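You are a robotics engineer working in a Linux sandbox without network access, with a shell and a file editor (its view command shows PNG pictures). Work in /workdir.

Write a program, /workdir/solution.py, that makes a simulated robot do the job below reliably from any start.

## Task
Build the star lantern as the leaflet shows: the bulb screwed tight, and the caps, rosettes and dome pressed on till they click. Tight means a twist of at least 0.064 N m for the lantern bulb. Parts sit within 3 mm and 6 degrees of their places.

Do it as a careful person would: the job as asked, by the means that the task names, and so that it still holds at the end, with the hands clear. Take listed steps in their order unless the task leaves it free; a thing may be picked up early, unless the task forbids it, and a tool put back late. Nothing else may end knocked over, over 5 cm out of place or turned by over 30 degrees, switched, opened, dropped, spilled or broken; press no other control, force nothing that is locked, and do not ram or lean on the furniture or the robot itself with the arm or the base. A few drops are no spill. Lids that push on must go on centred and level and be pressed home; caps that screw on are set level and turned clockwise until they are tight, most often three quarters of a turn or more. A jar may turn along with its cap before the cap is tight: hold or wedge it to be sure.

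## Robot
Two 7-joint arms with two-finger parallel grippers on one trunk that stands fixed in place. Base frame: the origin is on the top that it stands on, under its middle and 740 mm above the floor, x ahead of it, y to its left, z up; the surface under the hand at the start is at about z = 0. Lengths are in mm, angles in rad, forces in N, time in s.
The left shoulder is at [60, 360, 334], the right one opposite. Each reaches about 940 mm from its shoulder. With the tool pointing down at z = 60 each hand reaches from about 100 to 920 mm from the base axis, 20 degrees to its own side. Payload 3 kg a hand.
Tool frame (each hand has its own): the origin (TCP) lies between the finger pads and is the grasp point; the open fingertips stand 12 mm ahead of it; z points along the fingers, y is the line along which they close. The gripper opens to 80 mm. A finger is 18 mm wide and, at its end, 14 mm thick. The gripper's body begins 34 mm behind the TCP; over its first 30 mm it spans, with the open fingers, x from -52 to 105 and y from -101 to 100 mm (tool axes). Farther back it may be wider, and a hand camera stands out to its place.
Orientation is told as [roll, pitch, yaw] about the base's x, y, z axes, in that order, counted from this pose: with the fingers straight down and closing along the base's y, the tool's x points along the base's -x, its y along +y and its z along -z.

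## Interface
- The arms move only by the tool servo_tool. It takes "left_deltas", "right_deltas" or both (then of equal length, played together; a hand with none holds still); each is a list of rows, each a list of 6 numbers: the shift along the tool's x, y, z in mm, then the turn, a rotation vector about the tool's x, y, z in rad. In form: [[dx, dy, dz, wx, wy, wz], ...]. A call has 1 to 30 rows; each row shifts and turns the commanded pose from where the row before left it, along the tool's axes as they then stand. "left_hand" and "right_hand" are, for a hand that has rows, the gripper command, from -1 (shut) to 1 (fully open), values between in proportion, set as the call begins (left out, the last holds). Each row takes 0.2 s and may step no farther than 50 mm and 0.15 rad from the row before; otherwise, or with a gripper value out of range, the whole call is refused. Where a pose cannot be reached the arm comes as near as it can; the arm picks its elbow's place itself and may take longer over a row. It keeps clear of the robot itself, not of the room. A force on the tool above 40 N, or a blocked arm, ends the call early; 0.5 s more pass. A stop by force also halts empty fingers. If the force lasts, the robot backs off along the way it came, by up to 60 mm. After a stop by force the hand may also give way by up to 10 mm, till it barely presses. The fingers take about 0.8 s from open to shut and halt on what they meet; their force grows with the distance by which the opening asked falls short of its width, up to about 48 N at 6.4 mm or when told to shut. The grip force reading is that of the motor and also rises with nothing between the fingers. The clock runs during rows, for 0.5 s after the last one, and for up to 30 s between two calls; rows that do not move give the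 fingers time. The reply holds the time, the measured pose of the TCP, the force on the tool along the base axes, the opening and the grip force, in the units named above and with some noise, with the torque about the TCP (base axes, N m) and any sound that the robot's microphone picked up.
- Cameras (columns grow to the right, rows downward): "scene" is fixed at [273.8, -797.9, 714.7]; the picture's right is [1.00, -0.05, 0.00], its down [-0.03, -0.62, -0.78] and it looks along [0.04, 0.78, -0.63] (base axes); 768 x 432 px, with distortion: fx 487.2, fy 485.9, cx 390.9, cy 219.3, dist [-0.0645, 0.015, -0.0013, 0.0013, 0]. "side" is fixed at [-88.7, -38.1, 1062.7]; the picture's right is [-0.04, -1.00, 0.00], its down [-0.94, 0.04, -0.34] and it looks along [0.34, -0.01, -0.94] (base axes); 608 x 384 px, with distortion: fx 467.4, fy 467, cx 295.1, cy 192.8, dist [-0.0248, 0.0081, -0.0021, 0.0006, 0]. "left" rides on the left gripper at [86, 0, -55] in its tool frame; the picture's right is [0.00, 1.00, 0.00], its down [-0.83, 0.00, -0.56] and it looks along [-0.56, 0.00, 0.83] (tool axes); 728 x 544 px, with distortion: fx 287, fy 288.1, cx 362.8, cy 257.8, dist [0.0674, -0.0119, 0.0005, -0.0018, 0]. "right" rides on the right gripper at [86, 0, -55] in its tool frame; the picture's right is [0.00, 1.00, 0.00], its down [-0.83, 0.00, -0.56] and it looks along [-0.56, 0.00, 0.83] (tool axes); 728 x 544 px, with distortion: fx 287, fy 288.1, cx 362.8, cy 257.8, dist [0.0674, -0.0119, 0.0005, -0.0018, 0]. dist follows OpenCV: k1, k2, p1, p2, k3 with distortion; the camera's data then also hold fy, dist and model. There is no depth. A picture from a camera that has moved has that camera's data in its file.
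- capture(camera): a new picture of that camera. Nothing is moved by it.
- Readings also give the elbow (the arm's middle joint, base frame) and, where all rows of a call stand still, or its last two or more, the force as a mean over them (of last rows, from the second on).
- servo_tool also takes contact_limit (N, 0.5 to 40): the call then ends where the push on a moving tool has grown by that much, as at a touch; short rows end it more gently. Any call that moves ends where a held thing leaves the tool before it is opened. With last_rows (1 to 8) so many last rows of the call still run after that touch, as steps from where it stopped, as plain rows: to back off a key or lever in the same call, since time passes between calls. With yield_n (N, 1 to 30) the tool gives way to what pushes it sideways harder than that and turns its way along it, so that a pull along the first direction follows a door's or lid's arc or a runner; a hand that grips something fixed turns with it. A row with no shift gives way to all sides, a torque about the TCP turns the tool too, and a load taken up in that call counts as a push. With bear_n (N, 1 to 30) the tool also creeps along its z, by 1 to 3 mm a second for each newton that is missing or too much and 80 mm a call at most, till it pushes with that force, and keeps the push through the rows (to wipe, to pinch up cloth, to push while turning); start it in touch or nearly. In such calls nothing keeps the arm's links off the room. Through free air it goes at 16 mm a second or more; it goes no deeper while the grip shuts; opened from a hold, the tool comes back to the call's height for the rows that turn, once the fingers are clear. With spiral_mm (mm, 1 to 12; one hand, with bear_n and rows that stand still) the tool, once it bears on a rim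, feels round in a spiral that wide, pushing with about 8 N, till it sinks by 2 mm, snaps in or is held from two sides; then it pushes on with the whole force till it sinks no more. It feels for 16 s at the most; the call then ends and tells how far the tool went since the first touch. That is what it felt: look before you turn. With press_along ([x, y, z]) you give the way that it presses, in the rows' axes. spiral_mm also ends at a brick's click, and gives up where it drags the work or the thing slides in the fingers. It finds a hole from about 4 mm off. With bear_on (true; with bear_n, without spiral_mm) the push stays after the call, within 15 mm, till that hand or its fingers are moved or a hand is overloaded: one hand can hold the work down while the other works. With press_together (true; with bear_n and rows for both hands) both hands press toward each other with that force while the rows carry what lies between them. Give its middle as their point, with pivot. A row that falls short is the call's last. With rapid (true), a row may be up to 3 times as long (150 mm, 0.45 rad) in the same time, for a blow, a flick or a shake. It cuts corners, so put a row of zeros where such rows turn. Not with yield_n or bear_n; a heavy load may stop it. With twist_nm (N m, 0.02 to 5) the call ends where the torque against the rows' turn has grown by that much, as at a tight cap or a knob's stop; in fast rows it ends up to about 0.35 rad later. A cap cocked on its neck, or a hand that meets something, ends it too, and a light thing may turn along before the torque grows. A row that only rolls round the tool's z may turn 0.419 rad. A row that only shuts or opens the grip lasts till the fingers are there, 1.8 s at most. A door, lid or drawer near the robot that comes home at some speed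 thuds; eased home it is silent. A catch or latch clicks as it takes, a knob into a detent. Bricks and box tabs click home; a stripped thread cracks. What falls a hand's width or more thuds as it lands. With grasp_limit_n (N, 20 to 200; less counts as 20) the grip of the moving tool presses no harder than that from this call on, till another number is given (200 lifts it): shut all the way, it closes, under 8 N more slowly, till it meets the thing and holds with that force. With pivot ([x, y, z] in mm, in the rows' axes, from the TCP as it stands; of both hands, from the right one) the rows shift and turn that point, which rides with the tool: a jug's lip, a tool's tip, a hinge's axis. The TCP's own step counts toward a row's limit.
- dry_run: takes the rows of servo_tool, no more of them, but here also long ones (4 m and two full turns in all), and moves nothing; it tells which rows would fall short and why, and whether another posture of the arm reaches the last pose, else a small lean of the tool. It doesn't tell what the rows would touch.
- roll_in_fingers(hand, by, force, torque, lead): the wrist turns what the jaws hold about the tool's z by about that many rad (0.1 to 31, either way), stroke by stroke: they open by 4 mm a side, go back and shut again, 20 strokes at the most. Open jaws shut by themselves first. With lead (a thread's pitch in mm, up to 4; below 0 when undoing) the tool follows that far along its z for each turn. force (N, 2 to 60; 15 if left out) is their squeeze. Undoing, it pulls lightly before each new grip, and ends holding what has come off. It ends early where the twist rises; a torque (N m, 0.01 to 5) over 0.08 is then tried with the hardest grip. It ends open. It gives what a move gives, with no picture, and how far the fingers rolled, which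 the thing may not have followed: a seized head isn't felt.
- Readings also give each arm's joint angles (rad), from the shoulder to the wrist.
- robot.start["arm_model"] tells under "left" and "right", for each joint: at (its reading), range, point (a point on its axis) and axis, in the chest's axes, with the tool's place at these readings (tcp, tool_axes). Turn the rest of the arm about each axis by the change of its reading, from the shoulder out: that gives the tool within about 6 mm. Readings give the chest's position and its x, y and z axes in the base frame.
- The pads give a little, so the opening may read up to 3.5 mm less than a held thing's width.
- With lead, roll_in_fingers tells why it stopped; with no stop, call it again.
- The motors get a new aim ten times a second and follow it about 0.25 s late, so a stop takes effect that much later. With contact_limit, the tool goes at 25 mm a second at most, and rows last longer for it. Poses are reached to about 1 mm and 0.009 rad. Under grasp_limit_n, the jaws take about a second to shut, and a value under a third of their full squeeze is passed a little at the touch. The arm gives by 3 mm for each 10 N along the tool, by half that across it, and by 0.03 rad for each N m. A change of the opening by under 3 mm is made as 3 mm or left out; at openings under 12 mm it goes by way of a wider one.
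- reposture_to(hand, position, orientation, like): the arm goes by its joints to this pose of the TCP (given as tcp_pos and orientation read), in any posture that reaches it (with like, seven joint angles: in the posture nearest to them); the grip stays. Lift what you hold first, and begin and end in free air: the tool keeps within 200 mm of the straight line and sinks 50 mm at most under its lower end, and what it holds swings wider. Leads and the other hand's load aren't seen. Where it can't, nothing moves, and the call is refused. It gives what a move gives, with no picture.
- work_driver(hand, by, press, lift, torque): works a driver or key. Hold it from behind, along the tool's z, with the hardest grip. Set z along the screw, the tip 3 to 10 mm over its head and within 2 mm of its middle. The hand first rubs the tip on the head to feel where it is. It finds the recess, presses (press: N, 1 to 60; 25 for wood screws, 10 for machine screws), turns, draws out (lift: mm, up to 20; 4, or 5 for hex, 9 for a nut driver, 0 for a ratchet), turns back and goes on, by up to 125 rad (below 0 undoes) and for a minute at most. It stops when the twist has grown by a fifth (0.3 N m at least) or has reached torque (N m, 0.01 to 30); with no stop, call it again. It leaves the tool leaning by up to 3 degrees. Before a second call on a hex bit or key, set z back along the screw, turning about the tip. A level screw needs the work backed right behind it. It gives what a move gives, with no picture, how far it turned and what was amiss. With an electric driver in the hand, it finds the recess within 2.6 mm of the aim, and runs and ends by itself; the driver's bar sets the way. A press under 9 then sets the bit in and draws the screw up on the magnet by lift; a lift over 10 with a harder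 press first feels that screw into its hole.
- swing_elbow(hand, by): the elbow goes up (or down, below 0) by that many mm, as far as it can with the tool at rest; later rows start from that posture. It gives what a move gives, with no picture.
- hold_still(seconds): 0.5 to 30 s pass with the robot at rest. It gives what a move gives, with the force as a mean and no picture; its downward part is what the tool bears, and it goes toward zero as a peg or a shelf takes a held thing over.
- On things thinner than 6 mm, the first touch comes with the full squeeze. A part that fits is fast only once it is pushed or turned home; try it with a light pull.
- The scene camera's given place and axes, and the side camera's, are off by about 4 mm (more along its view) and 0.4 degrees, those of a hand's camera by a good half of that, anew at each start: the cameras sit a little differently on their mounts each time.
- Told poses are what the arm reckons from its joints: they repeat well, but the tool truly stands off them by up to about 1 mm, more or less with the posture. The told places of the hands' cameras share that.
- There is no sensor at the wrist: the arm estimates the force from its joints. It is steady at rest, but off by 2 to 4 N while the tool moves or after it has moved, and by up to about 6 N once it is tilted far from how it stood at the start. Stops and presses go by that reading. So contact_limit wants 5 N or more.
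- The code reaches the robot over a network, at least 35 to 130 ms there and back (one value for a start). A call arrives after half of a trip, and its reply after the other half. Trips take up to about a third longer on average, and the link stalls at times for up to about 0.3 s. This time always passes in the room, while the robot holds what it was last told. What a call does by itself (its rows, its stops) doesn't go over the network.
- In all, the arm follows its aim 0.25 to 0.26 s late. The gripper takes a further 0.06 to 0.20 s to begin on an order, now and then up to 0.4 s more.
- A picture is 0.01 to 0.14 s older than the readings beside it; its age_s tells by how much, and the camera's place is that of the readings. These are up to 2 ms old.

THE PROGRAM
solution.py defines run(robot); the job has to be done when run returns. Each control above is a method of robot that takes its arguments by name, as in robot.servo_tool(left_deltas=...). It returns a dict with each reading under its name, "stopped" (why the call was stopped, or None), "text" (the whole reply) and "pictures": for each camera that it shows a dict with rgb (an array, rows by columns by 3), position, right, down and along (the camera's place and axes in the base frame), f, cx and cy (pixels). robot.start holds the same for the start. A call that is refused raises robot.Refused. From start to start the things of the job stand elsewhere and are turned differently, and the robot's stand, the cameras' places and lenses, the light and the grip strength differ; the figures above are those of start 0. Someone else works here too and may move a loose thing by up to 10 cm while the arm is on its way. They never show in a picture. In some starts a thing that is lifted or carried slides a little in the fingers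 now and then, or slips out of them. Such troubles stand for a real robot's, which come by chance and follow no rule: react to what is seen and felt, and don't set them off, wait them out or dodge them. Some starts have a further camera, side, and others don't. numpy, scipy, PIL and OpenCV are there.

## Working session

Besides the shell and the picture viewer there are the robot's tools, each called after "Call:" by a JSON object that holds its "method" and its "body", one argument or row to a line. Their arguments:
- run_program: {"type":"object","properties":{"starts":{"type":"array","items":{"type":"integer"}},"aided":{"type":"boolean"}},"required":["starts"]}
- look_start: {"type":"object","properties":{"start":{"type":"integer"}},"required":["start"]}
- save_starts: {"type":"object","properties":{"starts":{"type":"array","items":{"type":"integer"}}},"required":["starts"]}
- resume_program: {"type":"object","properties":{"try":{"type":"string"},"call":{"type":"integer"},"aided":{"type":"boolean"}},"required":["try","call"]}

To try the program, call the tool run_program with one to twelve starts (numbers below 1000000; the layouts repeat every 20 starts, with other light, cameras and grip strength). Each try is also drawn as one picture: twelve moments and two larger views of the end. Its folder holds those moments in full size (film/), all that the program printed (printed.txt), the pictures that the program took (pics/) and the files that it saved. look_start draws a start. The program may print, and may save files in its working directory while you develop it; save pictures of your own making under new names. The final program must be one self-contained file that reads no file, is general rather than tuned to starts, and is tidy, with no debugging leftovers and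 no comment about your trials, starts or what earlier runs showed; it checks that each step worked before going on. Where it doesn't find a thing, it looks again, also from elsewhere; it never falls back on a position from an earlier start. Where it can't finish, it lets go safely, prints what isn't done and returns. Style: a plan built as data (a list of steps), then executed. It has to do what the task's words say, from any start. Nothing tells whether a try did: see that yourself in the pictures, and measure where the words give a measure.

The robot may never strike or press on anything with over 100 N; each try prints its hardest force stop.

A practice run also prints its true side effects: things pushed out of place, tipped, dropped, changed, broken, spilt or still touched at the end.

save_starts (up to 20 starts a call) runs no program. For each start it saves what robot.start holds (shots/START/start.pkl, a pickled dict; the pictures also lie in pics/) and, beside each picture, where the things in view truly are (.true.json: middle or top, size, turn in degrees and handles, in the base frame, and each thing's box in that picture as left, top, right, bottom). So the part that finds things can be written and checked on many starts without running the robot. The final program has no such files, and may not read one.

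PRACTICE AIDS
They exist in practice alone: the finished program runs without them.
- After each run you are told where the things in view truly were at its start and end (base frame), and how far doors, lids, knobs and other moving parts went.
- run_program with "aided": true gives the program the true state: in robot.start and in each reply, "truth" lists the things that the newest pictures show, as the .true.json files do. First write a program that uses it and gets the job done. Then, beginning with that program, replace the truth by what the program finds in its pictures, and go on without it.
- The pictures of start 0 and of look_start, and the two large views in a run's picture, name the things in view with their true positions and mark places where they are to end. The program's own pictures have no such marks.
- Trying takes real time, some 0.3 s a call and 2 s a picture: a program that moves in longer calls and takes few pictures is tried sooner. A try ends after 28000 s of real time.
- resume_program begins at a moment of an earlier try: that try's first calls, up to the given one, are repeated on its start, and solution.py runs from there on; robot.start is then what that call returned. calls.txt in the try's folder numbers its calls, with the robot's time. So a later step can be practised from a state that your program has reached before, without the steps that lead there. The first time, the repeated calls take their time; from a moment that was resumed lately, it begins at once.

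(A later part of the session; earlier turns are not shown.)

```bash
cd /workdir && cat dev/core.py
```

```text
"""Builds the star lantern with two arms and their hand cameras.

Lengths are in mm and angles in rad. A pose is a 4 x 4 matrix. An aim is where a
hand is sent: (x, y, z, yaw, lean), lean being a turn about the line along which
the fingers close that lifts the camera's side of the hand.
"""
from collections import namedtuple

import cv2
import numpy as np
from numpy.linalg import inv, norm
from scipy.spatial import ConvexHull
from scipy.spatial.transform import Rotation

TURN = 2 * np.pi


class Setback(Exception):
    """An attempt went wrong and may be made again."""


# --------------------------------------------------------------------------- geometry

def make_pose(place=(0, 0, 0), turn=(0, 0, 0)):
    pose = np.eye(4)
    pose[:3, :3] = Rotation.from_rotvec(turn).as_matrix()
    pose[:3, 3] = place
    return pose


def upright(x, y, z, yaw=0.0):
    return make_pose((x, y, z), (0, 0, yaw))


def aim_pose(aim):
    return upright(*aim[:4]) @ make_pose(turn=(0, aim[4] + np.pi, 0))


def aim_of(pose, yaw_near):
    yaw = yaw_near + wrap(np.arctan2(-pose[0, 1], pose[1, 1]) - yaw_near)
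    return np.r_[pose[:3, 3], yaw, np.arctan2(pose[2, 0], -pose[2, 2])]


def raised(aim, by):
    return aim + (0, 0, by, 0, 0)


def line(start, goal, stride=40, swing=.13):
    """Aims in even steps from behind start up to goal."""
    count = int(max(norm(goal[:3] - start[:3]) / stride, norm(goal[3:] - start[3:]) / swing)) + 1
    return list(np.linspace(start, goal, count + 1)[1:])


def apply(pose, points):
    return points @ pose[:3, :3].T + pose[:3, 3]


def yaw_of(pose):
    return np.arctan2(pose[1, 0], pose[0, 0])


def wrap(angle, period=TURN):
    return (angle + period / 2) % period - period / 2


def polar(radius, angle):
    return np.stack([radius * np.cos(angle), radius * np.sin(angle)], -1)


def lathe(profile, at=(0, 0), sides=24):
    angles = np.arange(sides) * TURN / sides
    return np.vstack([np.c_[polar(r, angles) + at, np.full(sides, z)] for r, z in profile])


def prism(corners, bottom, top):
    return np.array([[x, y, z] for z in (bottom, top) for x, y in corners], float)


def block(xs, ys, zs):
    return prism([(x, y) for x in xs for y in ys], *zs)


def hoop(section, pieces):
    return [np.array([[*polar(r, TURN * (k + end) / pieces), z] for r, z in section for end in (0, 1)])
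            for k in range(pieces)]


# --------------------------------------------------------------------------- shapes
# A shape is a list of convex solids, each (corner points, paint). Those of a part go from its foot up.

BARE, FLOOR, BRASS, WHITE, GREEN, RED, ORANGE, YELLOW, BLUE, PURPLE, HOLE, SHADE, TABLE, TRAY, UNSEEN = range(15)

# Weights of red, green and blue under which a paint stands out from what lies around it.
PAINT_KEYS = {BRASS: (1, 0, -1), WHITE: (2, -2, 0), GREEN: (-1, 1, 0), RED: (1, -.5, -.5),
              ORANGE: (1, 0, -1), YELLOW: (.5, .5, -1), BLUE: (-1, 0, 1), PURPLE: (.3, -1, .7)}

# Hue (degrees), saturation and value between which a paint is seen.
PAINT_RANGES = {BRASS: ((29, 62), (.48, 1), (.1, 1)), YELLOW: ((31, 62), (.55, 1), (.15, 1)),
                RED: ((-20, 10), (.5, 1), (.08, 1)), ORANGE: ((11, 30), (.6, 1), (.12, 1)),
                GREEN: ((105, 165), (.52, 1), (.05, 1)), BLUE: ((205, 243), (.5, 1), (.1, 1)),
                PURPLE: ((248, 300), (.38, 1), (.1, 1)), TABLE: ((100, 175), (.14, .5), (.12, 1))}

TABLE_TINT = np.array([.77, 1, .84])

TRAY_Z, RIM_Z, FLOOR_Z = 4.0, 14.0, 14.5
STAR_RADIUS, TALL_PEG_RADIUS, SHORT_PEG_RADIUS = 115.5, 57.9, 85.9
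LEAFLET_WIDTH = 400
ARM_FEET = [np.array([(0, 200), (135, 200), (135, 850), (0, 850)]) * (1, side) for side in (1, -1)]


def frame_shape():
    """The frame about its middle, with x toward the hanging loop."""
    solids = [(lathe([(120, FLOOR_Z)], sides=40), FLOOR), (lathe([(12, FLOOR_Z), (12, 27)]), UNSEEN)]
    brass = hoop([(118.8, FLOOR_Z), (124.4, 20.7), (125.8, 20), (125.8, 10.7)], 60)
    brass += hoop([(20.1, FLOOR_Z), (20.1, 22.7), (21.3, 22.7), (23.6, 20.4), (23.6, FLOOR_Z)], 24)
    for k in range(5):
        first, last = polar(STAR_RADIUS, k * TURN / 5), polar(STAR_RADIUS, (k + 2) * TURN / 5)
        across = (first + last) / norm(first + last)
        knots = np.linspace(first, last, 6)
        section = ((1.3, FLOOR_Z), (1.3, 18.4), (.4, 21))
        brass += [np.array([[*(end + side * half * across), z] for end in knots[j:j + 2]
                            for side in (1, -1) for half, z in section]) for j in range(5)]
        for radius, angle, top in ((TALL_PEG_RADIUS, k, 43), (SHORT_PEG_RADIUS, k + .5, 24.9)):
            brass.append(lathe([(2.8, FLOOR_Z), (2.8, top - 2.3), (1.6, top)],
                               polar(radius, angle * TURN / 5), 12))
    return solids + [(points, BRASS) for points in brass]


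def hole(z, radius=3.3):
    return lathe([(radius, z)], sides=12), HOLE


def point_shape(paint):
    """A star point about the foot of its hole, with x toward its tip."""
    return [hole(0), (prism([(48.7, 0), (-19.5, 22.8), (-19.5, -22.8)], 0, 6.9), paint),
            (lathe([(10.1, 6.9), (10.1, 20.1)]), paint), hole(20.1)]


def rosette_shape():
    """A rosette about the middle of its foot, with x toward a lobe."""
    lobe = ((0, 0), (17.7, -1), (20, -.28), (20.7, 0), (20, .28), (17.7, 1))
    lobes = [prism([polar(r, (k + share / 2) * TURN / 10) for r, share in lobe], 0, 16) for k in range(10)]
    return [hole(0), *((points, GREEN) for points in lobes), (lathe([(6.9, 16), (6.4, 18.2)]), BRASS)]


def finger_shape(opening):
    """What the hand hides from its own camera, in the tool frame."""
    solids = [block((-20, 22), (-100, 100), (-70, -35))]
    for side in (1, -1):
        solids.append(block((-10.5, 10.5), side * (opening / 2 + np.array([-1.5, 16])), (-11, 13)))
        solids.append(np.array([(x, side * (opening / 2 + y), z) for x in (-12, 12)
                                for y, z in ((0, -10), (17, 0), (0, -40), (29, -30), (29, -40))]))
    return [(points, UNSEEN) for points in solids]


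def placed(shape, pose):
    return [(apply(pose, points), paint) for points, paint in shape]


FRAME = frame_shape()
LOOP = [(points + (132.5, 0, 0), BRASS) for points in hoop([(7.5, 12), (7.5, 14), (10.5, 14), (10.5, 12)], 12)]
POST = [(block((-100, 80), (-55, 55), (0, 1000)), UNSEEN)]
CAP_SHAPE = [hole(0), (lathe([(7.8, 0), (7.8, 12.9), (6.9, 15), (3, 17)]), BRASS)]
BULB_SHAPE = [(lathe([(11.4, 13.4), (12.6, 15.2), (12.6, 30.4), (10, 35.7)]), WHITE)]
DOME_SHAPE = [hole(0, 23.5)] + [(lathe(profile, sides=36), paint) for profile, paint in (
    ([(27.6, 0), (27.6, 1.5)], BRASS), ([(27, 2.5), (27, 45)], WHITE), ([(27.8, 45), (27.8, 46.5)], BRASS),
    ([(26.4, 46.5), (22.5, 50.4), (15, 52.5), (5, 53.5)], WHITE))]


# --------------------------------------------------------------------------- pictures
# A map shows the table from above with a cell for each mm, and is indexed [y, x].

MAP_CORNER, MAP_SIZE = np.array([0, -850]), (850, 1700)


def cell_of(places):
    cells = np.clip(np.round(places[..., :2] - MAP_CORNER), 0, np.subtract(MAP_SIZE, 1)).astype(int)
    return cells[..., 1], cells[..., 0]


def disc(radius):
    return cv2.getStructuringElement(cv2.MORPH_ELLIPSE, (2 * radius + 1,) * 2)


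class View:
    """An undistorted picture with its camera's pose and the solids that hide parts of it."""

    def __init__(self, picture, mount, hidden=(), gains=(1, 1, 1)):
        self.focal = np.array([picture["f"], picture.get("fy", picture["f"])])
        self.centre = np.array([picture["cx"], picture["cy"]])
        height, width = picture["rgb"].shape[:2]
        self.lens = lens = np.eye(3)
        lens[[0, 1], [0, 1]], lens[:2, 2] = self.focal, self.centre
        bend = np.array(picture.get("dist", np.zeros(5)), float)
        cols, rows = cv2.initUndistortRectifyMap(lens, bend, None, lens, (width, height), cv2.CV_32FC1)
        straight = cv2.remap(picture["rgb"] * np.float32(gains), cols, rows, cv2.INTER_CUBIC)
        self.rgb = cv2.GaussianBlur(straight.clip(0, 255), (0, 0), .7)
        self.valid = (cols > 3) & (cols < width - 4) & (rows > 3) & (rows < height - 4)
        axes = np.transpose([picture["right"], picture["down"], picture["along"]])
        self.told = make_pose(picture["position"], Rotation.from_matrix(axes).as_rotvec())
        self.pose = self.told @ mount
        self.hidden = list(hidden)

    def pixels(self, seen):
        """Pixels of points given in the camera's frame."""
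        return seen[:, :2] / np.maximum(seen[:, 2:], 1e-3) * self.focal + self.centre

    def shows(self, paint):
        """Where the picture has the colour of a paint."""
        red, green, blue = cv2.split(self.rgb)
        hue, saturation, value = cv2.split(cv2.cvtColor(self.rgb / 255, cv2.COLOR_RGB2HSV))
        if paint == WHITE:
            return (saturation < .33) & (value > .3) & ((red > .96 * green) & (red > .97 * blue) | (red > 215))
        if paint == SHADE:
            return (saturation < .4) & (value > .08) & (red > .88 * green) & (red > 1.03 * blue)
        if paint == TRAY:
            return ~self.shows(TABLE) & ((value < .2) | (value < .6) & (saturation < .4) & (blue > red))
        low, high = np.transpose(PAINT_RANGES[paint])
        return cv2.inRange(cv2.merge([(hue + 30) % 360 - 30, saturation, value]), low, high) > 0

    def from_above(self, mask, z):
        """A mask of the picture laid on the map, taking all that it shows to be at height z."""
        plane = (inv(self.pose) @ upright(*MAP_CORNER, z))[:3, [0, 1, 3]]
        flags = cv2.INTER_LINEAR | cv2.WARP_INVERSE_MAP
        return cv2.warpPerspective(mask.astype(np.uint8) * 255, self.lens @ plane, MAP_SIZE, flags=flags) > 127

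    def paint(self, solids):
        """Draws solids, the lowest first. Returns the paint at each pixel and each solid's outline."""
        solids = list(solids)
        order = sorted(range(len(solids)), key=lambda k: solids[k][0][:, 2].max())
        solids += self.hidden
        order += range(len(order), len(solids))
        canvas, outlines, to_camera = np.zeros(self.valid.shape, np.uint8), {}, inv(self.pose)
        for k in order:
            seen = apply(to_camera, solids[k][0])
            if seen[:, 2].min() > 10:
                corners = self.pixels(seen)
                outlines[k] = cv2.convexHull(corners.astype(np.float32), returnPoints=False)[:, 0]
                cv2.fillConvexPoly(canvas, np.round(corners[outlines[k]] * 16).astype(np.int32), solids[k][1], 8, 4)
        canvas[~self.valid] = UNSEEN
        return canvas, outlines


def read_at(image, pixels, method=cv2.INTER_LINEAR, outside=0):
    pixels = pixels.astype(np.float32)
    return cv2.remap(image, pixels[..., 0], pixels[..., 1], method, borderValue=outside)


def outline_samples(view, shape, pose, others, spacing=4):
    """Points of the shape's visible outline: their place on the shape, pixel, outward normal and paint."""
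    canvas, outlines = view.paint(placed(shape, pose) + list(others))
    to_camera, rows = inv(view.pose) @ pose, [np.zeros((0, 6))]
    for k, (points, paint) in enumerate(shape):
        if k in outlines and paint in PAINT_KEYS:
            corners = points[np.r_[outlines[k], outlines[k][0]]]
            sides = np.diff(view.pixels(apply(to_camera, corners)), axis=0)
            lengths = norm(sides, axis=1) + 1e-9
            ends = np.r_[0, np.cumsum(lengths)]
            stations = np.arange(spacing / 2, ends[-1], max(spacing, ends[-1] / 400))
            side = np.searchsorted(ends, stations) - 1
            spots = np.transpose([np.interp(stations, ends, axis) for axis in corners.T])
            normals = sides[side, ::-1] * (1, -1) / lengths[side, None]
            rows.append(np.c_[spots, normals, np.full(len(side), paint)])
    rows = np.vstack(rows)
    spots, normals, paints = rows[:, :3], rows[:, 3:5], rows[:, 5].astype(int)
    pixels = view.pixels(apply(to_camera, spots))
    if len(rows):
        probes = pixels[:, None] + normals[:, None] * np.array([-.8, 1.8, 3])[:, None]
        drawn = read_at(canvas, probes, cv2.INTER_NEAREST, UNSEEN)
        inside, beyond = drawn[:, 0], drawn[:, 1:]
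        plain = (beyond == BARE) | (beyond == FLOOR) & (paints != WHITE)[:, None]
        keep = (inside == paints) & (plain | np.isin(beyond, (GREEN, WHITE)) & (paints == BRASS)[:, None]).all(1)
        spots, pixels, normals, paints = spots[keep], pixels[keep], normals[keep], paints[keep]
    return spots, pixels, normals, paints


def edge_offsets(view, pixels, normals, paints, reach):
    """How far outward of each sample its paint ends in the picture (pixels), and where that was found."""
    steps = np.arange(-reach - 1, reach + 1.01, .5)
    colours = read_at(view.rgb, pixels[:, None] + normals[:, None] * steps[:, None])
    light = colours.sum(2) + 45
    key = (colours * np.array([PAINT_KEYS[paint] for paint in paints])[:, None]).sum(2) / light
    key += (paints == WHITE)[:, None] * np.log(light) / 3
    fall, steps = key[:, :-2] - key[:, 2:], steps[1:-1]
    score = fall.clip(0) * norm(colours[:, :-2] - colours[:, 2:], axis=2)
    peak = np.argmax((score * np.exp(-.5 * (steps / reach) ** 2))[:, 1:-1], 1) + 1
    each = np.arange(len(peak))
    before, at, after = score[each, peak - 1], score[each, peak], score[each, peak + 1]
    found = (at >= before) & (at >= after) & (fall[each, peak] > .012)
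    return steps[peak] + .25 * (before - after) / np.minimum(before - 2 * at + after, -1e-9), found


Fit = namedtuple("Fit", "pose mount matched share")


def fit(views, shape, pose, slack, others=(), reaches=(9, 6, 4, 3, 3), mount_slack=np.zeros(6)):
    """Moves a shape until its outline lies on the edges in the pictures.

    slack tells how far the shape may be off along and about its own axes, and mount_slack
    the same for the camera on its hand. Returns the pose, the camera's correction, and the
    number and share of outline samples that lie on an edge.
    """
    slack = np.maximum(np.r_[slack, mount_slack], 1e-6)
    mount, moved, matched, total = inv(views[0].told) @ views[0].pose, np.zeros(12), 0, 0
    for reach in reaches:
        slopes, misses, total = [np.zeros((0, 12))], [np.zeros(0)], 0
        for view in views:
            spots, pixels, normals, paints = outline_samples(view, shape, pose, others)
            total += len(spots)
            if len(spots):
                offsets, found = edge_offsets(view, pixels, normals, paints, reach)
                to_camera = inv(view.pose) @ pose
                seen, gain = apply(to_camera, spots), normals * view.focal
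                pull = np.c_[gain, -(gain * seen[:, :2]).sum(1) / seen[:, 2]] / seen[:, 2:]
                own = pull @ to_camera[:3, :3]
                slopes.append(np.c_[own, np.cross(spots, own), -pull, -np.cross(seen, pull)][found] * slack)
                misses.append(offsets[found])
        slopes, misses, step = np.vstack(slopes), np.concatenate(misses), np.zeros(12)
        for softness in (reach, reach / 2, reach / 4, reach / 4):
            weighted = slopes.T * (.5 / (1 + ((misses - slopes @ step) / softness) ** 2))
            step = np.linalg.solve(weighted @ slopes + np.eye(12), weighted @ misses - moved)
        matched = int((np.abs(misses - slopes @ step) < 1.5).sum())
        moved, step = moved + step, step * slack
        pose, mount = pose @ make_pose(step[:3], step[3:6]), mount @ make_pose(step[6:9], step[9:])
        for view in views:
            view.pose = view.told @ mount
    return Fit(pose, mount, matched, matched / max(total, 1))


def coverage(view, shape, pose, paint, others=()):
    """The share of the shape's visible paint that has its colour in the picture, and its area (pixels)."""
    others = [(points, UNSEEN if other == paint else other) for points, other in others]
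    drawn = view.paint(placed(shape, pose) + others)[0] == paint
    return (view.shows(paint) & drawn).sum() / max(drawn.sum(), 1), drawn.sum()
```

```bash
cd /workdir && cat dev/find.py
```

```text
# --------------------------------------------------------------------------- parts

# width: across the grip. tips, top: heights of the gripping fingertips and of the part's top
# over its foot. turns: in how many even turns it fits its seat. squeeze: the grip's force in N.
Part = namedtuple("Part", "name shape paint width tips top turns squeeze")

BULB = Part("bulb", BULB_SHAPE, WHITE, 25, 14, 37.8, 20, 20)
CAP = Part("cap", CAP_SHAPE, BRASS, 15.6, 3.5, 17, 20, 50)
ROSETTE = Part("rosette", rosette_shape(), GREEN, 40, 8.5, 20, 10, 40)
DOME = Part("dome", DOME_SHAPE, WHITE, 55, 32.3, 54.6, 20, 30)
POINTS = [Part(name + " point", point_shape(paint), paint, 20, 8.5, 20, 1, 35) for name, paint in
          (("red", RED), ("yellow", YELLOW), ("blue", BLUE), ("orange", ORANGE), ("purple", PURPLE))]
PARTS = [DOME, *POINTS, ROSETTE, BULB, CAP]
BULB_LEAD, BULB_TORQUE = 2, .08


# --------------------------------------------------------------------------- finding things

FRAME_SLACK = (5, 5, 1, .003, .003, .05)
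WIDE_REACHES = (14, 9, 6, 4, 3, 3)


def fit_frame(views, pose, others=()):
    """The frame's pose if it lies near the given one, else None."""
    found = fit(views, FRAME, upright(*pose[:2, 3], 0, yaw_of(pose)), FRAME_SLACK, others, WIDE_REACHES)
    return found.pose if found.share > .6 and found.matched > 150 else None


def find_frame(view, others=()):
    """Finds the frame by its ring and its star. Any of the five tips may come out as the loop's."""
    brass = view.from_above(view.shows(BRASS), 19).astype(np.float32)
    offsets = np.arange(-64, 65) * 2
    ring = (np.abs(np.hypot(*np.meshgrid(offsets, offsets)) - 122.5) < 4).astype(np.float32)
    score = cv2.filter2D(cv2.blur(brass, (3, 3))[::2, ::2], -1, ring / ring.sum(), borderType=cv2.BORDER_CONSTANT)
    centre = np.array(cv2.minMaxLoc(score)[3]) * 2 + MAP_CORNER
    tips = np.arange(5) * TURN / 5
    ribs = np.linspace(polar(STAR_RADIUS, tips), polar(STAR_RADIUS, tips + 2 * TURN / 5), 80).reshape(-1, 2)
    ribs, brass = np.c_[ribs, np.zeros(len(ribs))], cv2.blur(brass, (5, 5))
    poses = [upright(*centre, 0, yaw) for yaw in np.linspace(0, TURN / 5, 72)]
    return fit_frame([view], max(poses, key=lambda pose: brass[cell_of(apply(pose, ribs))].sum()), others)


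def turn_to_loop(views, pose):
    """Turns the frame's pose to the tip that has the hanging loop. None if no view shows it clearly."""
    poses = [pose @ upright(0, 0, 0, k * TURN / 5) for k in range(5)]
    shares = np.zeros(5)
    for k, turned in enumerate(poses):
        seen = np.array([coverage(view, LOOP, turned, BRASS, placed(FRAME, pose)) for view in views])
        shares[k] = (seen[:, 0] * seen[:, 1]).sum() / (seen[:, 1].sum() + 30)
    second, best = np.sort(shares)[-2:]
    return poses[np.argmax(shares)] if best > max(.15, 2.5 * second) else None


def find_leaflet(views, frame):
    """The standing leaflet as a flight of blocks, found by its white lower edge behind the frame."""
    edge = np.zeros(MAP_SIZE[::-1], bool)
    for view in views:
        free = view.paint(placed(FRAME, frame))[0] == BARE
        paper, table = (view.from_above(view.shows(paint) & free, 0) for paint in (WHITE, TABLE))
        edge |= np.roll(paper, -2, 1) & np.roll(paper, -5, 1) & np.roll(table, 3, 1) & np.roll(table, 7, 1)
    spots = np.argwhere(edge)[:, ::-1] + MAP_CORNER - frame[:2, 3]
    spots = spots[(spots[:, 0] > 100) & (spots[:, 0] < 330) & (np.abs(spots[:, 1]) < 400)]
    lines = [(np.histogram(spots @ polar(1, yaw), 90, (60, 420))[0], yaw) for yaw in np.arange(-.5, .5, .01)]
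    counts, yaw = max(lines, key=lambda found: found[0].max())
    if counts.max() < 100:
        return []
    distance = 62 + 4 * np.argmax(counts)
    along = spots[np.abs(spots @ polar(1, yaw) - distance) < 4] @ polar(1, yaw + TURN / 4)
    first, last = np.quantile(along, (.01, .99))
    spare = 15 + max(0, LEAFLET_WIDTH - (last - first))
    steps = [(block((distance + 12 * k, distance + 240), (first - spare, last + spare), (0, 20 * (k + 1))), UNSEEN)
             for k in range(13)]
    return placed(steps, upright(*frame[:2, 3], 0, yaw))


class Ground:
    """Maps of the table: where it is bare, and how high the trays make it. Earlier maps fill what the view misses."""

    def __init__(self, view, scenery, earlier=None):
        free, in_view = view.paint(scenery)[0] == BARE, view.from_above(view.paint([])[0] == BARE, TRAY_Z)
        self.seen = cv2.erode(in_view.astype(np.uint8), disc(30)) > 0
        self.bare = view.from_above(view.shows(TABLE) & free, 0)
        dark = view.from_above(view.shows(TRAY) & free, RIM_Z / 2).astype(np.uint8)
        if earlier:
            self.bare |= earlier.bare & ~self.seen
            dark |= earlier.trays & ~self.seen
        trays = np.zeros_like(dark)
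        for outline in cv2.findContours(cv2.morphologyEx(dark, cv2.MORPH_OPEN, disc(5)),
                                        cv2.RETR_EXTERNAL, cv2.CHAIN_APPROX_SIMPLE)[0]:
            if cv2.contourArea(outline) > 10000:
                cv2.fillConvexPoly(trays, cv2.convexHull(outline), 1)
        self.trays = trays > 0
        self.table = np.zeros_like(trays)
        patches = cv2.morphologyEx(self.bare.astype(np.uint8), cv2.MORPH_OPEN, disc(10))
        if patches.any():
            cv2.fillConvexPoly(self.table, cv2.convexHull(cv2.findNonZero(patches)), 1)
        for foot in ARM_FEET:
            cv2.fillConvexPoly(self.table, (foot - MAP_CORNER).astype(np.int32), 0)
        self.heights = (trays * RIM_Z - cv2.erode(trays, disc(10)) * (RIM_Z - TRAY_Z)).astype(np.float32)


def blobs(mask, least, most):
    """The places (x, y) in each patch of a map's mask whose area lies between least and most."""
    mask = cv2.morphologyEx(mask.astype(np.uint8), cv2.MORPH_OPEN, disc(2))
    for outline in cv2.findContours(mask, cv2.RETR_EXTERNAL, cv2.CHAIN_APPROX_NONE)[0]:
        if least < cv2.contourArea(outline) < most:
            moments = cv2.moments(outline)
            yield np.array([moments["m10"], moments["m01"]]) / moments["m00"] + MAP_CORNER, outline[:, 0] + MAP_CORNER


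def footprint(part):
    return cv2.contourArea(cv2.convexHull(np.vstack([points[:, :2] for points, _ in part.shape]).astype(np.float32)))


def find_parts(view, ground, scenery):
    """The loose parts in a view from above, as (part, pose)."""
    found, others = [], list(scenery)
    support = cv2.dilate((ground.bare | ground.trays).astype(np.uint8), disc(2))
    for part in PARTS:
        mask, area = view.shows(part.paint) & (view.paint(others)[0] == BARE), footprint(part)
        for middle, rim in blobs(view.from_above(mask, TRAY_Z + .6 * part.top), .5 * area, 2.5 * area):
            around = rim + 10 * (rim - middle) / norm(rim - middle, axis=1, keepdims=True)
            if support[cell_of(around)].mean() < .5 or not ground.table[cell_of(rim)].all():
                continue
            tip = rim[np.argmax(norm(rim - middle, axis=1))] - middle
            yaw = np.arctan2(tip[1], tip[0]) + (np.array([0, .21, -.21]) if part is ROSETTE else np.zeros(1))
            z = TRAY_Z * ground.trays[cell_of(middle)]
            best = max((fit([view], part.shape, upright(*middle, z, each), (8, 8, 0, 0, 0, .2), others) for each in yaw),
                       key=lambda each: each.matched)
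            if best.share > .4 and coverage(view, part.shape, best.pose, part.paint, others)[0] > .6:
                found.append((part, best.pose))
                others += placed(part.shape, best.pose)
    return found


def unexplained(view, paint, known):
    """For each pixel: 1 if it shows the paint and nothing known does so there, -1 if it shows another, else 0."""
    canvas, shown = view.paint(known)[0], view.shows(paint)
    if paint == WHITE:
        shown |= view.shows(SHADE)
    alike = [other for other in np.unique(canvas) if other != BARE and shown[canvas == other].mean() > .4]
    explained = cv2.dilate(np.isin(canvas, alike).astype(np.uint8), disc(1)) > 0
    return np.where(shown, ~explained, -1) * (canvas != UNSEEN)


def find_strays(view, ground, part, known):
    """Places on the table where a view shows the part's colour unaccounted for."""
    patches = view.from_above(unexplained(view, part.paint, known) > 0, 20) & cv2.erode(ground.table, disc(25))
    return [middle for middle, _ in blobs(patches, .15 * footprint(part), 4 * footprint(part))]


def silhouette_cover(views, shape, main_paint, known, floor):
    """A function that tells for a pose of the shape how much unexplained paint it covers, and its area (pixels)."""
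    gains = [{paint: unexplained(view, paint, known) for paint in (BRASS, main_paint)} for view in views]
    for view, gain in zip(views, gains):
        own, light = (gain[main_paint] > 0).astype(np.float32), view.rgb.max(2)
        dark = light < (.42 * cv2.dilate(own * light, np.ones((81, 81))) if main_paint == WHITE else 36)
        gain[HOLE] = np.where(dark & (cv2.morphologyEx(own, cv2.MORPH_CLOSE, disc(10)) > 0), 3, gain[main_paint])
        if main_paint == WHITE:
            gain[BRASS] = np.where(gain[BRASS] > 0, 3, gain[WHITE])
    corners, ends = np.vstack([points for points, _ in shape]), np.cumsum([len(points) for points, _ in shape])
    solids = [(slice(end - len(points), end), paint) for end, (points, paint) in zip(ends, shape)]
    cameras = [inv(view.pose) for view in views]

    def cover(pose):
        gained = area = 0
        for view, camera, gain in zip(views, cameras, gains):
            seen = camera @ pose
            pixels = view.pixels(apply(seen, corners)).clip(1, np.subtract(view.valid.shape[::-1], 2))
            left, top, width, height = cv2.boundingRect(pixels.astype(np.float32))
            canvas, pixels = np.zeros((height, width), np.uint8), ((pixels - (left, top)) * 16).astype(np.int32)
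            for points, paint in solids[::1 if seen[:3, 2] @ seen[:3, 3] < 0 else -1]:
                cv2.fillConvexPoly(canvas, cv2.convexHull(pixels[points]), paint, 8, 4)
            gained += sum(gain[paint][top:top + height, left:left + width][canvas == paint].sum() for paint in gain)
            area += cv2.countNonZero(canvas)
        places = apply(pose, corners)
        sunk = (floor[cell_of(places)] - places[:, 2]).max()
        return gained - .03 * area * max(sunk - .5, 0), area

    return cover


def search_pose(views, part, spot, known, floor):
    """The pose, however tipped, of a part that lies near the spot. None if the views don't show one."""
    foot, rng = upright(0, 0, -part.top / 2), np.random.default_rng(0)
    cover = silhouette_cover(views, placed(part.shape, foot), part.paint, known, floor)

    def climb(pose, shift, tries):
        best = cover(pose)[0], pose
        for step in rng.normal(size=(tries, 6)) * rng.uniform(size=(tries, 1)) * shift:
            moved = best[1] @ make_pose(step[:3], step[3:] * 2 / part.width)
            best = max(best, (cover(moved)[0], moved), key=lambda tried: tried[0])
        return best

    poses = [upright(*spot, floor[cell_of(spot)] + .6 * part.top)]
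    for shifts in ((8, 5, 3, 2), (2.5, 2, 1.5, 1.5, 1, 1, .7)):
        poses = poses[:1] + [make_pose(poses[0][:3, 3], turn) for turn in Rotation.random(128, rng).as_rotvec()]
        for shift in shifts:
            ranked = sorted((climb(pose, shift, 3000 // len(poses)) for pose in poses), key=lambda tried: -tried[0])
            poses = [pose for _, pose in ranked[:len(ranked) // 2]]
            poses += [poses[0] @ make_pose((0, 0, -share * part.top), (np.pi, 0, 0)) for share in (0, .65)]
    gained, area = cover(poses[0])
    return poses[0] @ foot if gained > .18 * area and norm(poses[0][:3, 3] - (*spot, 30)) < 70 else None
```

```bash
cd /workdir && cat dev/arm.py
```

```text
# --------------------------------------------------------------------------- clearance

def filled(xs, ys, zs, step):
    axes = [np.linspace(low, high, int(abs(high - low) / step) + 2) for low, high in (xs, ys, zs)]
    return np.stack(np.meshgrid(*axes), -1).reshape(-1, 3)


HAND_POINTS = np.vstack([filled((-23, 31), (-102, 102), (-95, -34), 8), filled((-53, -23), (-32, 32), (-100, -36), 8),
                         filled((31, 106), (-25, 25), (-85, -36), 8), filled((-62, 62), (-62, 62), (-320, -100), 30)])
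FINGER_POINTS = np.vstack([filled((-9, 9), (0, 14), (0, 12), 4), filled((-10, 10), (0, 21), (-12, 0), 5),
                           filled((-12, 12), (0, 29), (-34, -12), 6)])
LEANS = np.radians([0, 12, 22, 30, 36, 42, 48, 53])
PINCH_LEANS, SET_DOWN_LEANS = np.radians([-24, -12, 0, 15, 30, 44, 66]), np.radians([-24, 44])
STEEPEST_SEATING = np.radians(37)
FINGER_PLAY, PINCH_PLAY = 11, 7


def hand_points(opening, load=None):
    """Points that fill the hand and what it holds, in the tool frame."""
    finger = FINGER_POINTS + (0, opening / 2, 0)
    points = [HAND_POINTS, finger, finger * (1, -1, 1)]
    if load:
        points += [corners for corners, _ in placed([hole(0)] + load.part.shape, load.pose)]
    return np.vstack(points)


def tip_drop(lean):
    """How far the lowest corner of the fingers lies under the TCP."""
    return 12 * np.cos(lean) + 9 * abs(np.sin(lean))


def skin(shape):
    """Points strewn closely over the solids of a shape."""
    faces = np.vstack([points[ConvexHull(points).simplices] for points, paint in shape if paint != HOLE])
    points = np.linspace(faces, np.roll(faces, 1, 1), 40).reshape(-1, 3)
    return points[np.unique((points / 1.5).round(), axis=0, return_index=True)[1]]


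def judge_pinch(points):
    """How the jaws would meet points given in the tool frame: middle, width and cost. None if they wouldn't hold."""
    x, y, z = points.T
    between, near = points[(np.abs(x) < 8) & (np.abs(z) < 10.5)], y[(np.abs(x) < 12) & (z < 14)]
    if len(between) < 20 or z.min() < -30:
        return None
    sides = between[:, 1].min(), between[:, 1].max()
    width = sides[1] - sides[0]
    first, second = (between[np.abs(between[:, 1] - side) < 1].mean(0)[::2] for side in sides)
    taper, skew = np.ptp(near) - width, norm(first - second) / (width + 1)
    if taper > 2.5 or skew > .35 or not 6 < width < 70:
        return None
    return np.mean(sides), width, taper + 3 * skew + (norm(first + second) / 18) ** 3


def righting_lean(hold):
    """The lean at which a part held so stands most upright on the table, and the tilt that it then keeps."""
    axis = hold[:3, 2]
    lean = np.clip(np.arctan2(axis[0], -axis[2]), *SET_DOWN_LEANS)
    return lean, np.arccos(np.clip(axis @ (np.sin(lean), 0, -np.cos(lean)), -1, 1))


def tilt_cost(part, tilt):
    """What it costs to let go of a part at this tilt. Unless it falls upright, it is best laid flat on its side."""
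    tipping = .75 * np.arctan2(part.width, part.top)
    return 3 * (max(tilt, .15) if tilt < tipping else tipping + .3 + abs(tilt - TURN / 4))


class Obstacles:
    """A map of heights that the hand has to stay above."""
    MARGINS = (2, 5, 9)

    def __init__(self, ground, solids):
        heights = ground.heights.copy()
        for points, _ in sorted(solids, key=lambda solid: solid[0][:, 2].max()):
            outline = cv2.convexHull(np.round(points[:, :2] - MAP_CORNER).astype(np.int32))
            cv2.fillConvexPoly(heights, outline, float(points[:, 2].max()))
        self.widened = [cv2.dilate(heights, disc(margin)) for margin in self.MARGINS]

    def margin(self, points, aims, headroom=1):
        """The sideways room (mm) that the points keep at all the aims; 0 if they touch something."""
        places = np.vstack([apply(aim_pose(aim), points) for aim in aims])
        cells, z = cell_of(places), places[:, 2] - headroom
        return max([0] + [margin for margin, heights in zip(self.MARGINS, self.widened) if (z > heights[cells]).all()])


# --------------------------------------------------------------------------- arms

Load = namedtuple("Load", "part pose")
STILL = [[0.0] * 6]


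class Arm:
    """One arm with its gripper and camera."""

    def __init__(self, robot, side):
        model = robot.start["arm_model"][side]
        self.robot, self.side, self.sign = robot, side, 1 if side == "left" else -1
        self.shoulder = np.add(model["point"][1], robot.start["chest position"])
        self.yaw_range = np.sort(np.multiply(model["range"][6], self.sign)) + (.35, -.35)
        self.mount, self.gains, self.calibrated = np.eye(4), np.ones(3), False
        self.load, self.clicks, self.trail = None, 0, []
        self.read(robot.start)
        self.sent = self.pose.copy()

    def read(self, reply):
        side = self.side
        self.pose = make_pose(reply[side + "_tcp_pos"])
        self.pose[:3, :3] = Rotation.from_euler("xyz", reply[side + "_orientation"]).as_matrix() * (-1, 1, -1)
        self.opening, self.push = reply[side + "_gripper_width"], reply[side + "_ft_force"][2]
        return reply

    def call(self, control, **arguments):
        """Uses one of the robot's controls and listens for a click."""
        try:
            reply = getattr(self.robot, control)(**arguments)
        except self.robot.Refused as refusal:
            raise Setback("the robot refused: %s" % refusal)
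        heard = [text for text in reply["text"].splitlines() if text.startswith("heard")]
        self.clicks += any("snap" in text or "click" in text for text in heard)
        return reply

    @property
    def aim(self):
        """Where the hand was last sent."""
        return self.aim_for(self.sent)

    @property
    def z(self):
        return self.pose[2, 3]

    # What the arm can reach

    def azimuth(self, place):
        return np.arctan2(place[1] - self.shoulder[1], place[0] - self.shoulder[0])

    def aim_for(self, pose):
        """The aim for a pose of the tool, with the yaw that the wrist can take."""
        return aim_of(pose, self.azimuth(pose[:2, 3]) + self.yaw_range.mean())

    def twist(self, aim):
        return aim[3] - self.azimuth(aim)

    def stretch(self, aim):
        """About how far the wrist is from the shoulder. The elbow folds no closer than 213 mm."""
        back = -aim_pose(aim)[:3, 2]
        inward = np.r_[-polar(1, self.azimuth(aim)), 0]
        inward -= back * (back @ inward)
        return norm(aim[:3] + 210 * back + 88 * inward / norm(inward) - self.shoulder)

    def may_reach(self, aim):
        return self.yaw_range[0] < self.twist(aim) < self.yaw_range[1] and self.stretch(aim) > 205

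    def outward(self, aim):
        """The aim, moved away from the arm's foot until the elbow has room."""
        aim = aim.copy()
        while self.stretch(aim) < 232:
            aim[:2] += polar(5, self.azimuth(aim))
        return aim

    def reaches(self, *ways):
        """Whether the robot expects to get along these ways, one after the other."""
        aims = [aim for way in ways for aim in way[::-1][::-(-len(way) * len(ways) // 28)][::-1]]
        try:
            return "every row is in reach" in self.call("dry_run", **{self.side + "_deltas": self.rows(aims)})["text"]
        except Setback:
            return False

    # Moving

    def rows(self, aims):
        """Rows that lead through the aims, rounded as the robot takes them."""
        rows, pose = [], self.sent
        for aim in aims:
            step = inv(pose) @ aim_pose(aim)
            shift, turn = step[:3, 3].round(1), Rotation.from_matrix(step[:3, :3]).as_rotvec().round(3)
            rows.append([*shift.tolist(), *turn.tolist()])
            pose = pose @ make_pose(shift, turn)
        return rows

    def servo(self, rows, opening=None, **options):
        options[self.side + "_deltas"] = rows
        if opening is not None:
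            options[self.side + "_hand"] = float(np.clip(opening / 40 - 1, -1, 1))
        reply = self.read(self.call("servo_tool", **options))
        for row in rows:
            self.sent = self.sent @ make_pose(row[:3], row[3:])
        return reply["stopped"] or ("out of reach" if "out of reach" in reply["text"] else None)

    def catch_up(self):
        """Corrects the reckoned command by the measured pose: large differences fully, small ones in part."""
        shift = self.pose[:3, 3] - self.sent[:3, 3]
        turn = Rotation.from_matrix(self.sent[:3, :3].T @ self.pose[:3, :3]).as_rotvec()
        self.sent = self.sent @ make_pose(turn=turn * (1 if norm(turn) > .012 else .25))
        self.sent[:3, 3] += shift * np.where(np.abs(shift) > 1.5, 1, .25)

    def move(self, aims, stride=45, **options):
        """Moves through the aims in straight lines. Returns why it was stopped, or None."""
        aims = [step for start, goal in zip([self.aim, *aims], aims) for step in line(start, goal, stride, .135)]
        rows, stopped = self.rows(aims) + STILL, None
        while rows and not stopped:
            stopped, rows = self.servo(rows[:30], **options), rows[30:]
        self.catch_up()
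        return stopped

    def go(self, aims, **options):
        """Moves through free air, and makes sure that the hand and its load arrive."""
        stopped = self.move(aims, **options)
        if not stopped and norm(self.aim[:3] - aims[-1][:3]) > 1.5:
            stopped = self.move(aims[-1:], **options)
        self.check_load()
        if stopped or norm(self.aim[:3] - aims[-1][:3]) > 4:
            raise Setback("the %s hand didn't get where it was sent" % self.side)
        if len(aims) > 2:
            self.trail = aims[:-1]

    def back_off(self):
        """Gets away from whatever the hand was doing: upward, or else back the way it came."""
        if not self.load:
            self.open(min(80, self.opening + FINGER_PLAY))
        if self.move([raised(self.aim, 30), self.outward(raised(self.aim, 60))], stride=15):
            self.move(self.trail[::-1])

    def approach(self, way, **options):
        """Goes along a way, and on its last leg feels for anything unforeseen."""
        self.go(way[:-1], **options)
        self.go(way[-1:], stride=10, contact_limit=12)

    def creep(self, goal, limit=8, stride=2.5):
        """Goes slowly to the goal or till something is touched. Returns how far from it the hand stopped."""
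        for _ in range(2):
            touched = self.move([goal], stride, contact_limit=limit)
            if touched:
                self.sent[2, 3] = self.z
            if touched or norm(self.pose[:3, 3] - goal[:3]) < 6:
                break
        self.check_load()
        return norm(self.pose[:3, 3] - goal[:3])

    def lower(self, z, limit=8, stride=2.5):
        """Goes straight down to z or till something is touched."""
        self.creep(raised(self.aim, z - self.aim[2]), limit, stride)

    def press(self, force, lowest):
        """Pushes down in short steps till a click, the force or the lowest height, then eases off."""
        clicks, most, stopped = self.clicks, self.push + force, None
        while not stopped and self.clicks == clicks and self.push < most and lowest < self.z < self.aim[2] + 16:
            stopped = self.servo(self.rows([raised(self.aim, -1.5)]) + STILL)
        if stopped:
            self.sent = self.pose.copy()
        else:
            self.move([raised(self.aim, self.z - self.aim[2])])

    def feel_for_hole(self):
        """Bears down and searches in a spiral. True if the load sank or is held from its sides."""
        outcome = self.servo(STILL * 5, bear_n=9, spiral_mm=4, press_along=(-self.pose[2, :3]).tolist())
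        self.sent = self.pose.copy()
        self.check_load()
        return "it sank" in str(outcome)

    def wiggle(self, swing, force=10):
        """Bears down while the load is rocked about its axis and moved in a small circle."""
        pivot = upright(*(self.pose @ self.load.pose)[:3, 3])
        turns = [upright(*polar(.7, k * TURN / 6), 0, swing * np.sin(k * TURN / 8) * (k + 8) / 32) for k in range(24)]
        aims = [self.aim_for(pivot @ turn @ inv(pivot) @ self.sent) for turn in turns] + [self.aim]
        self.servo(STILL * 2 + self.rows(aims), bear_n=force, press_along=(-self.pose[2, :3]).tolist())
        self.catch_up()
        self.check_load()

    def roll(self, angle, torque):
        """Turns what stands between the fingers along its thread. True if the twist reached the torque."""
        reply = self.read(self.call("roll_in_fingers", hand=self.side, by=angle, force=10, torque=torque, lead=BULB_LEAD))
        self.sent = self.pose.copy()
        return "torque asked for" in reply["text"]

    # Fingers and camera

    def open(self, opening):
        self.load = None
        self.servo(STILL * 3, opening)
        self.catch_up()

    def shut(self, squeeze):
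        self.servo(STILL * 7, 0, grasp_limit_n=squeeze)
        self.catch_up()

    def check_load(self):
        if self.load and self.opening < self.load.part.width - 5:
            name, self.load = self.load.part.name, None
            raise Setback("the %s left the fingers" % name)

    def carried(self):
        return placed(self.load.part.shape, self.pose @ self.load.pose) if self.load else []

    def look(self):
        picture = self.call("capture", camera=self.side)["pictures"][self.side]
        return View(picture, self.mount, placed(finger_shape(self.opening), self.pose), self.gains)

    def balance_colours(self):
        """Takes the camera's colour cast out by the table's colour."""
        view = self.look()
        table = view.rgb[view.shows(TABLE)]
        if len(table) > 10000:
            tint = np.median(table, 0)
            self.gains *= TABLE_TINT * tint[1] / tint
```

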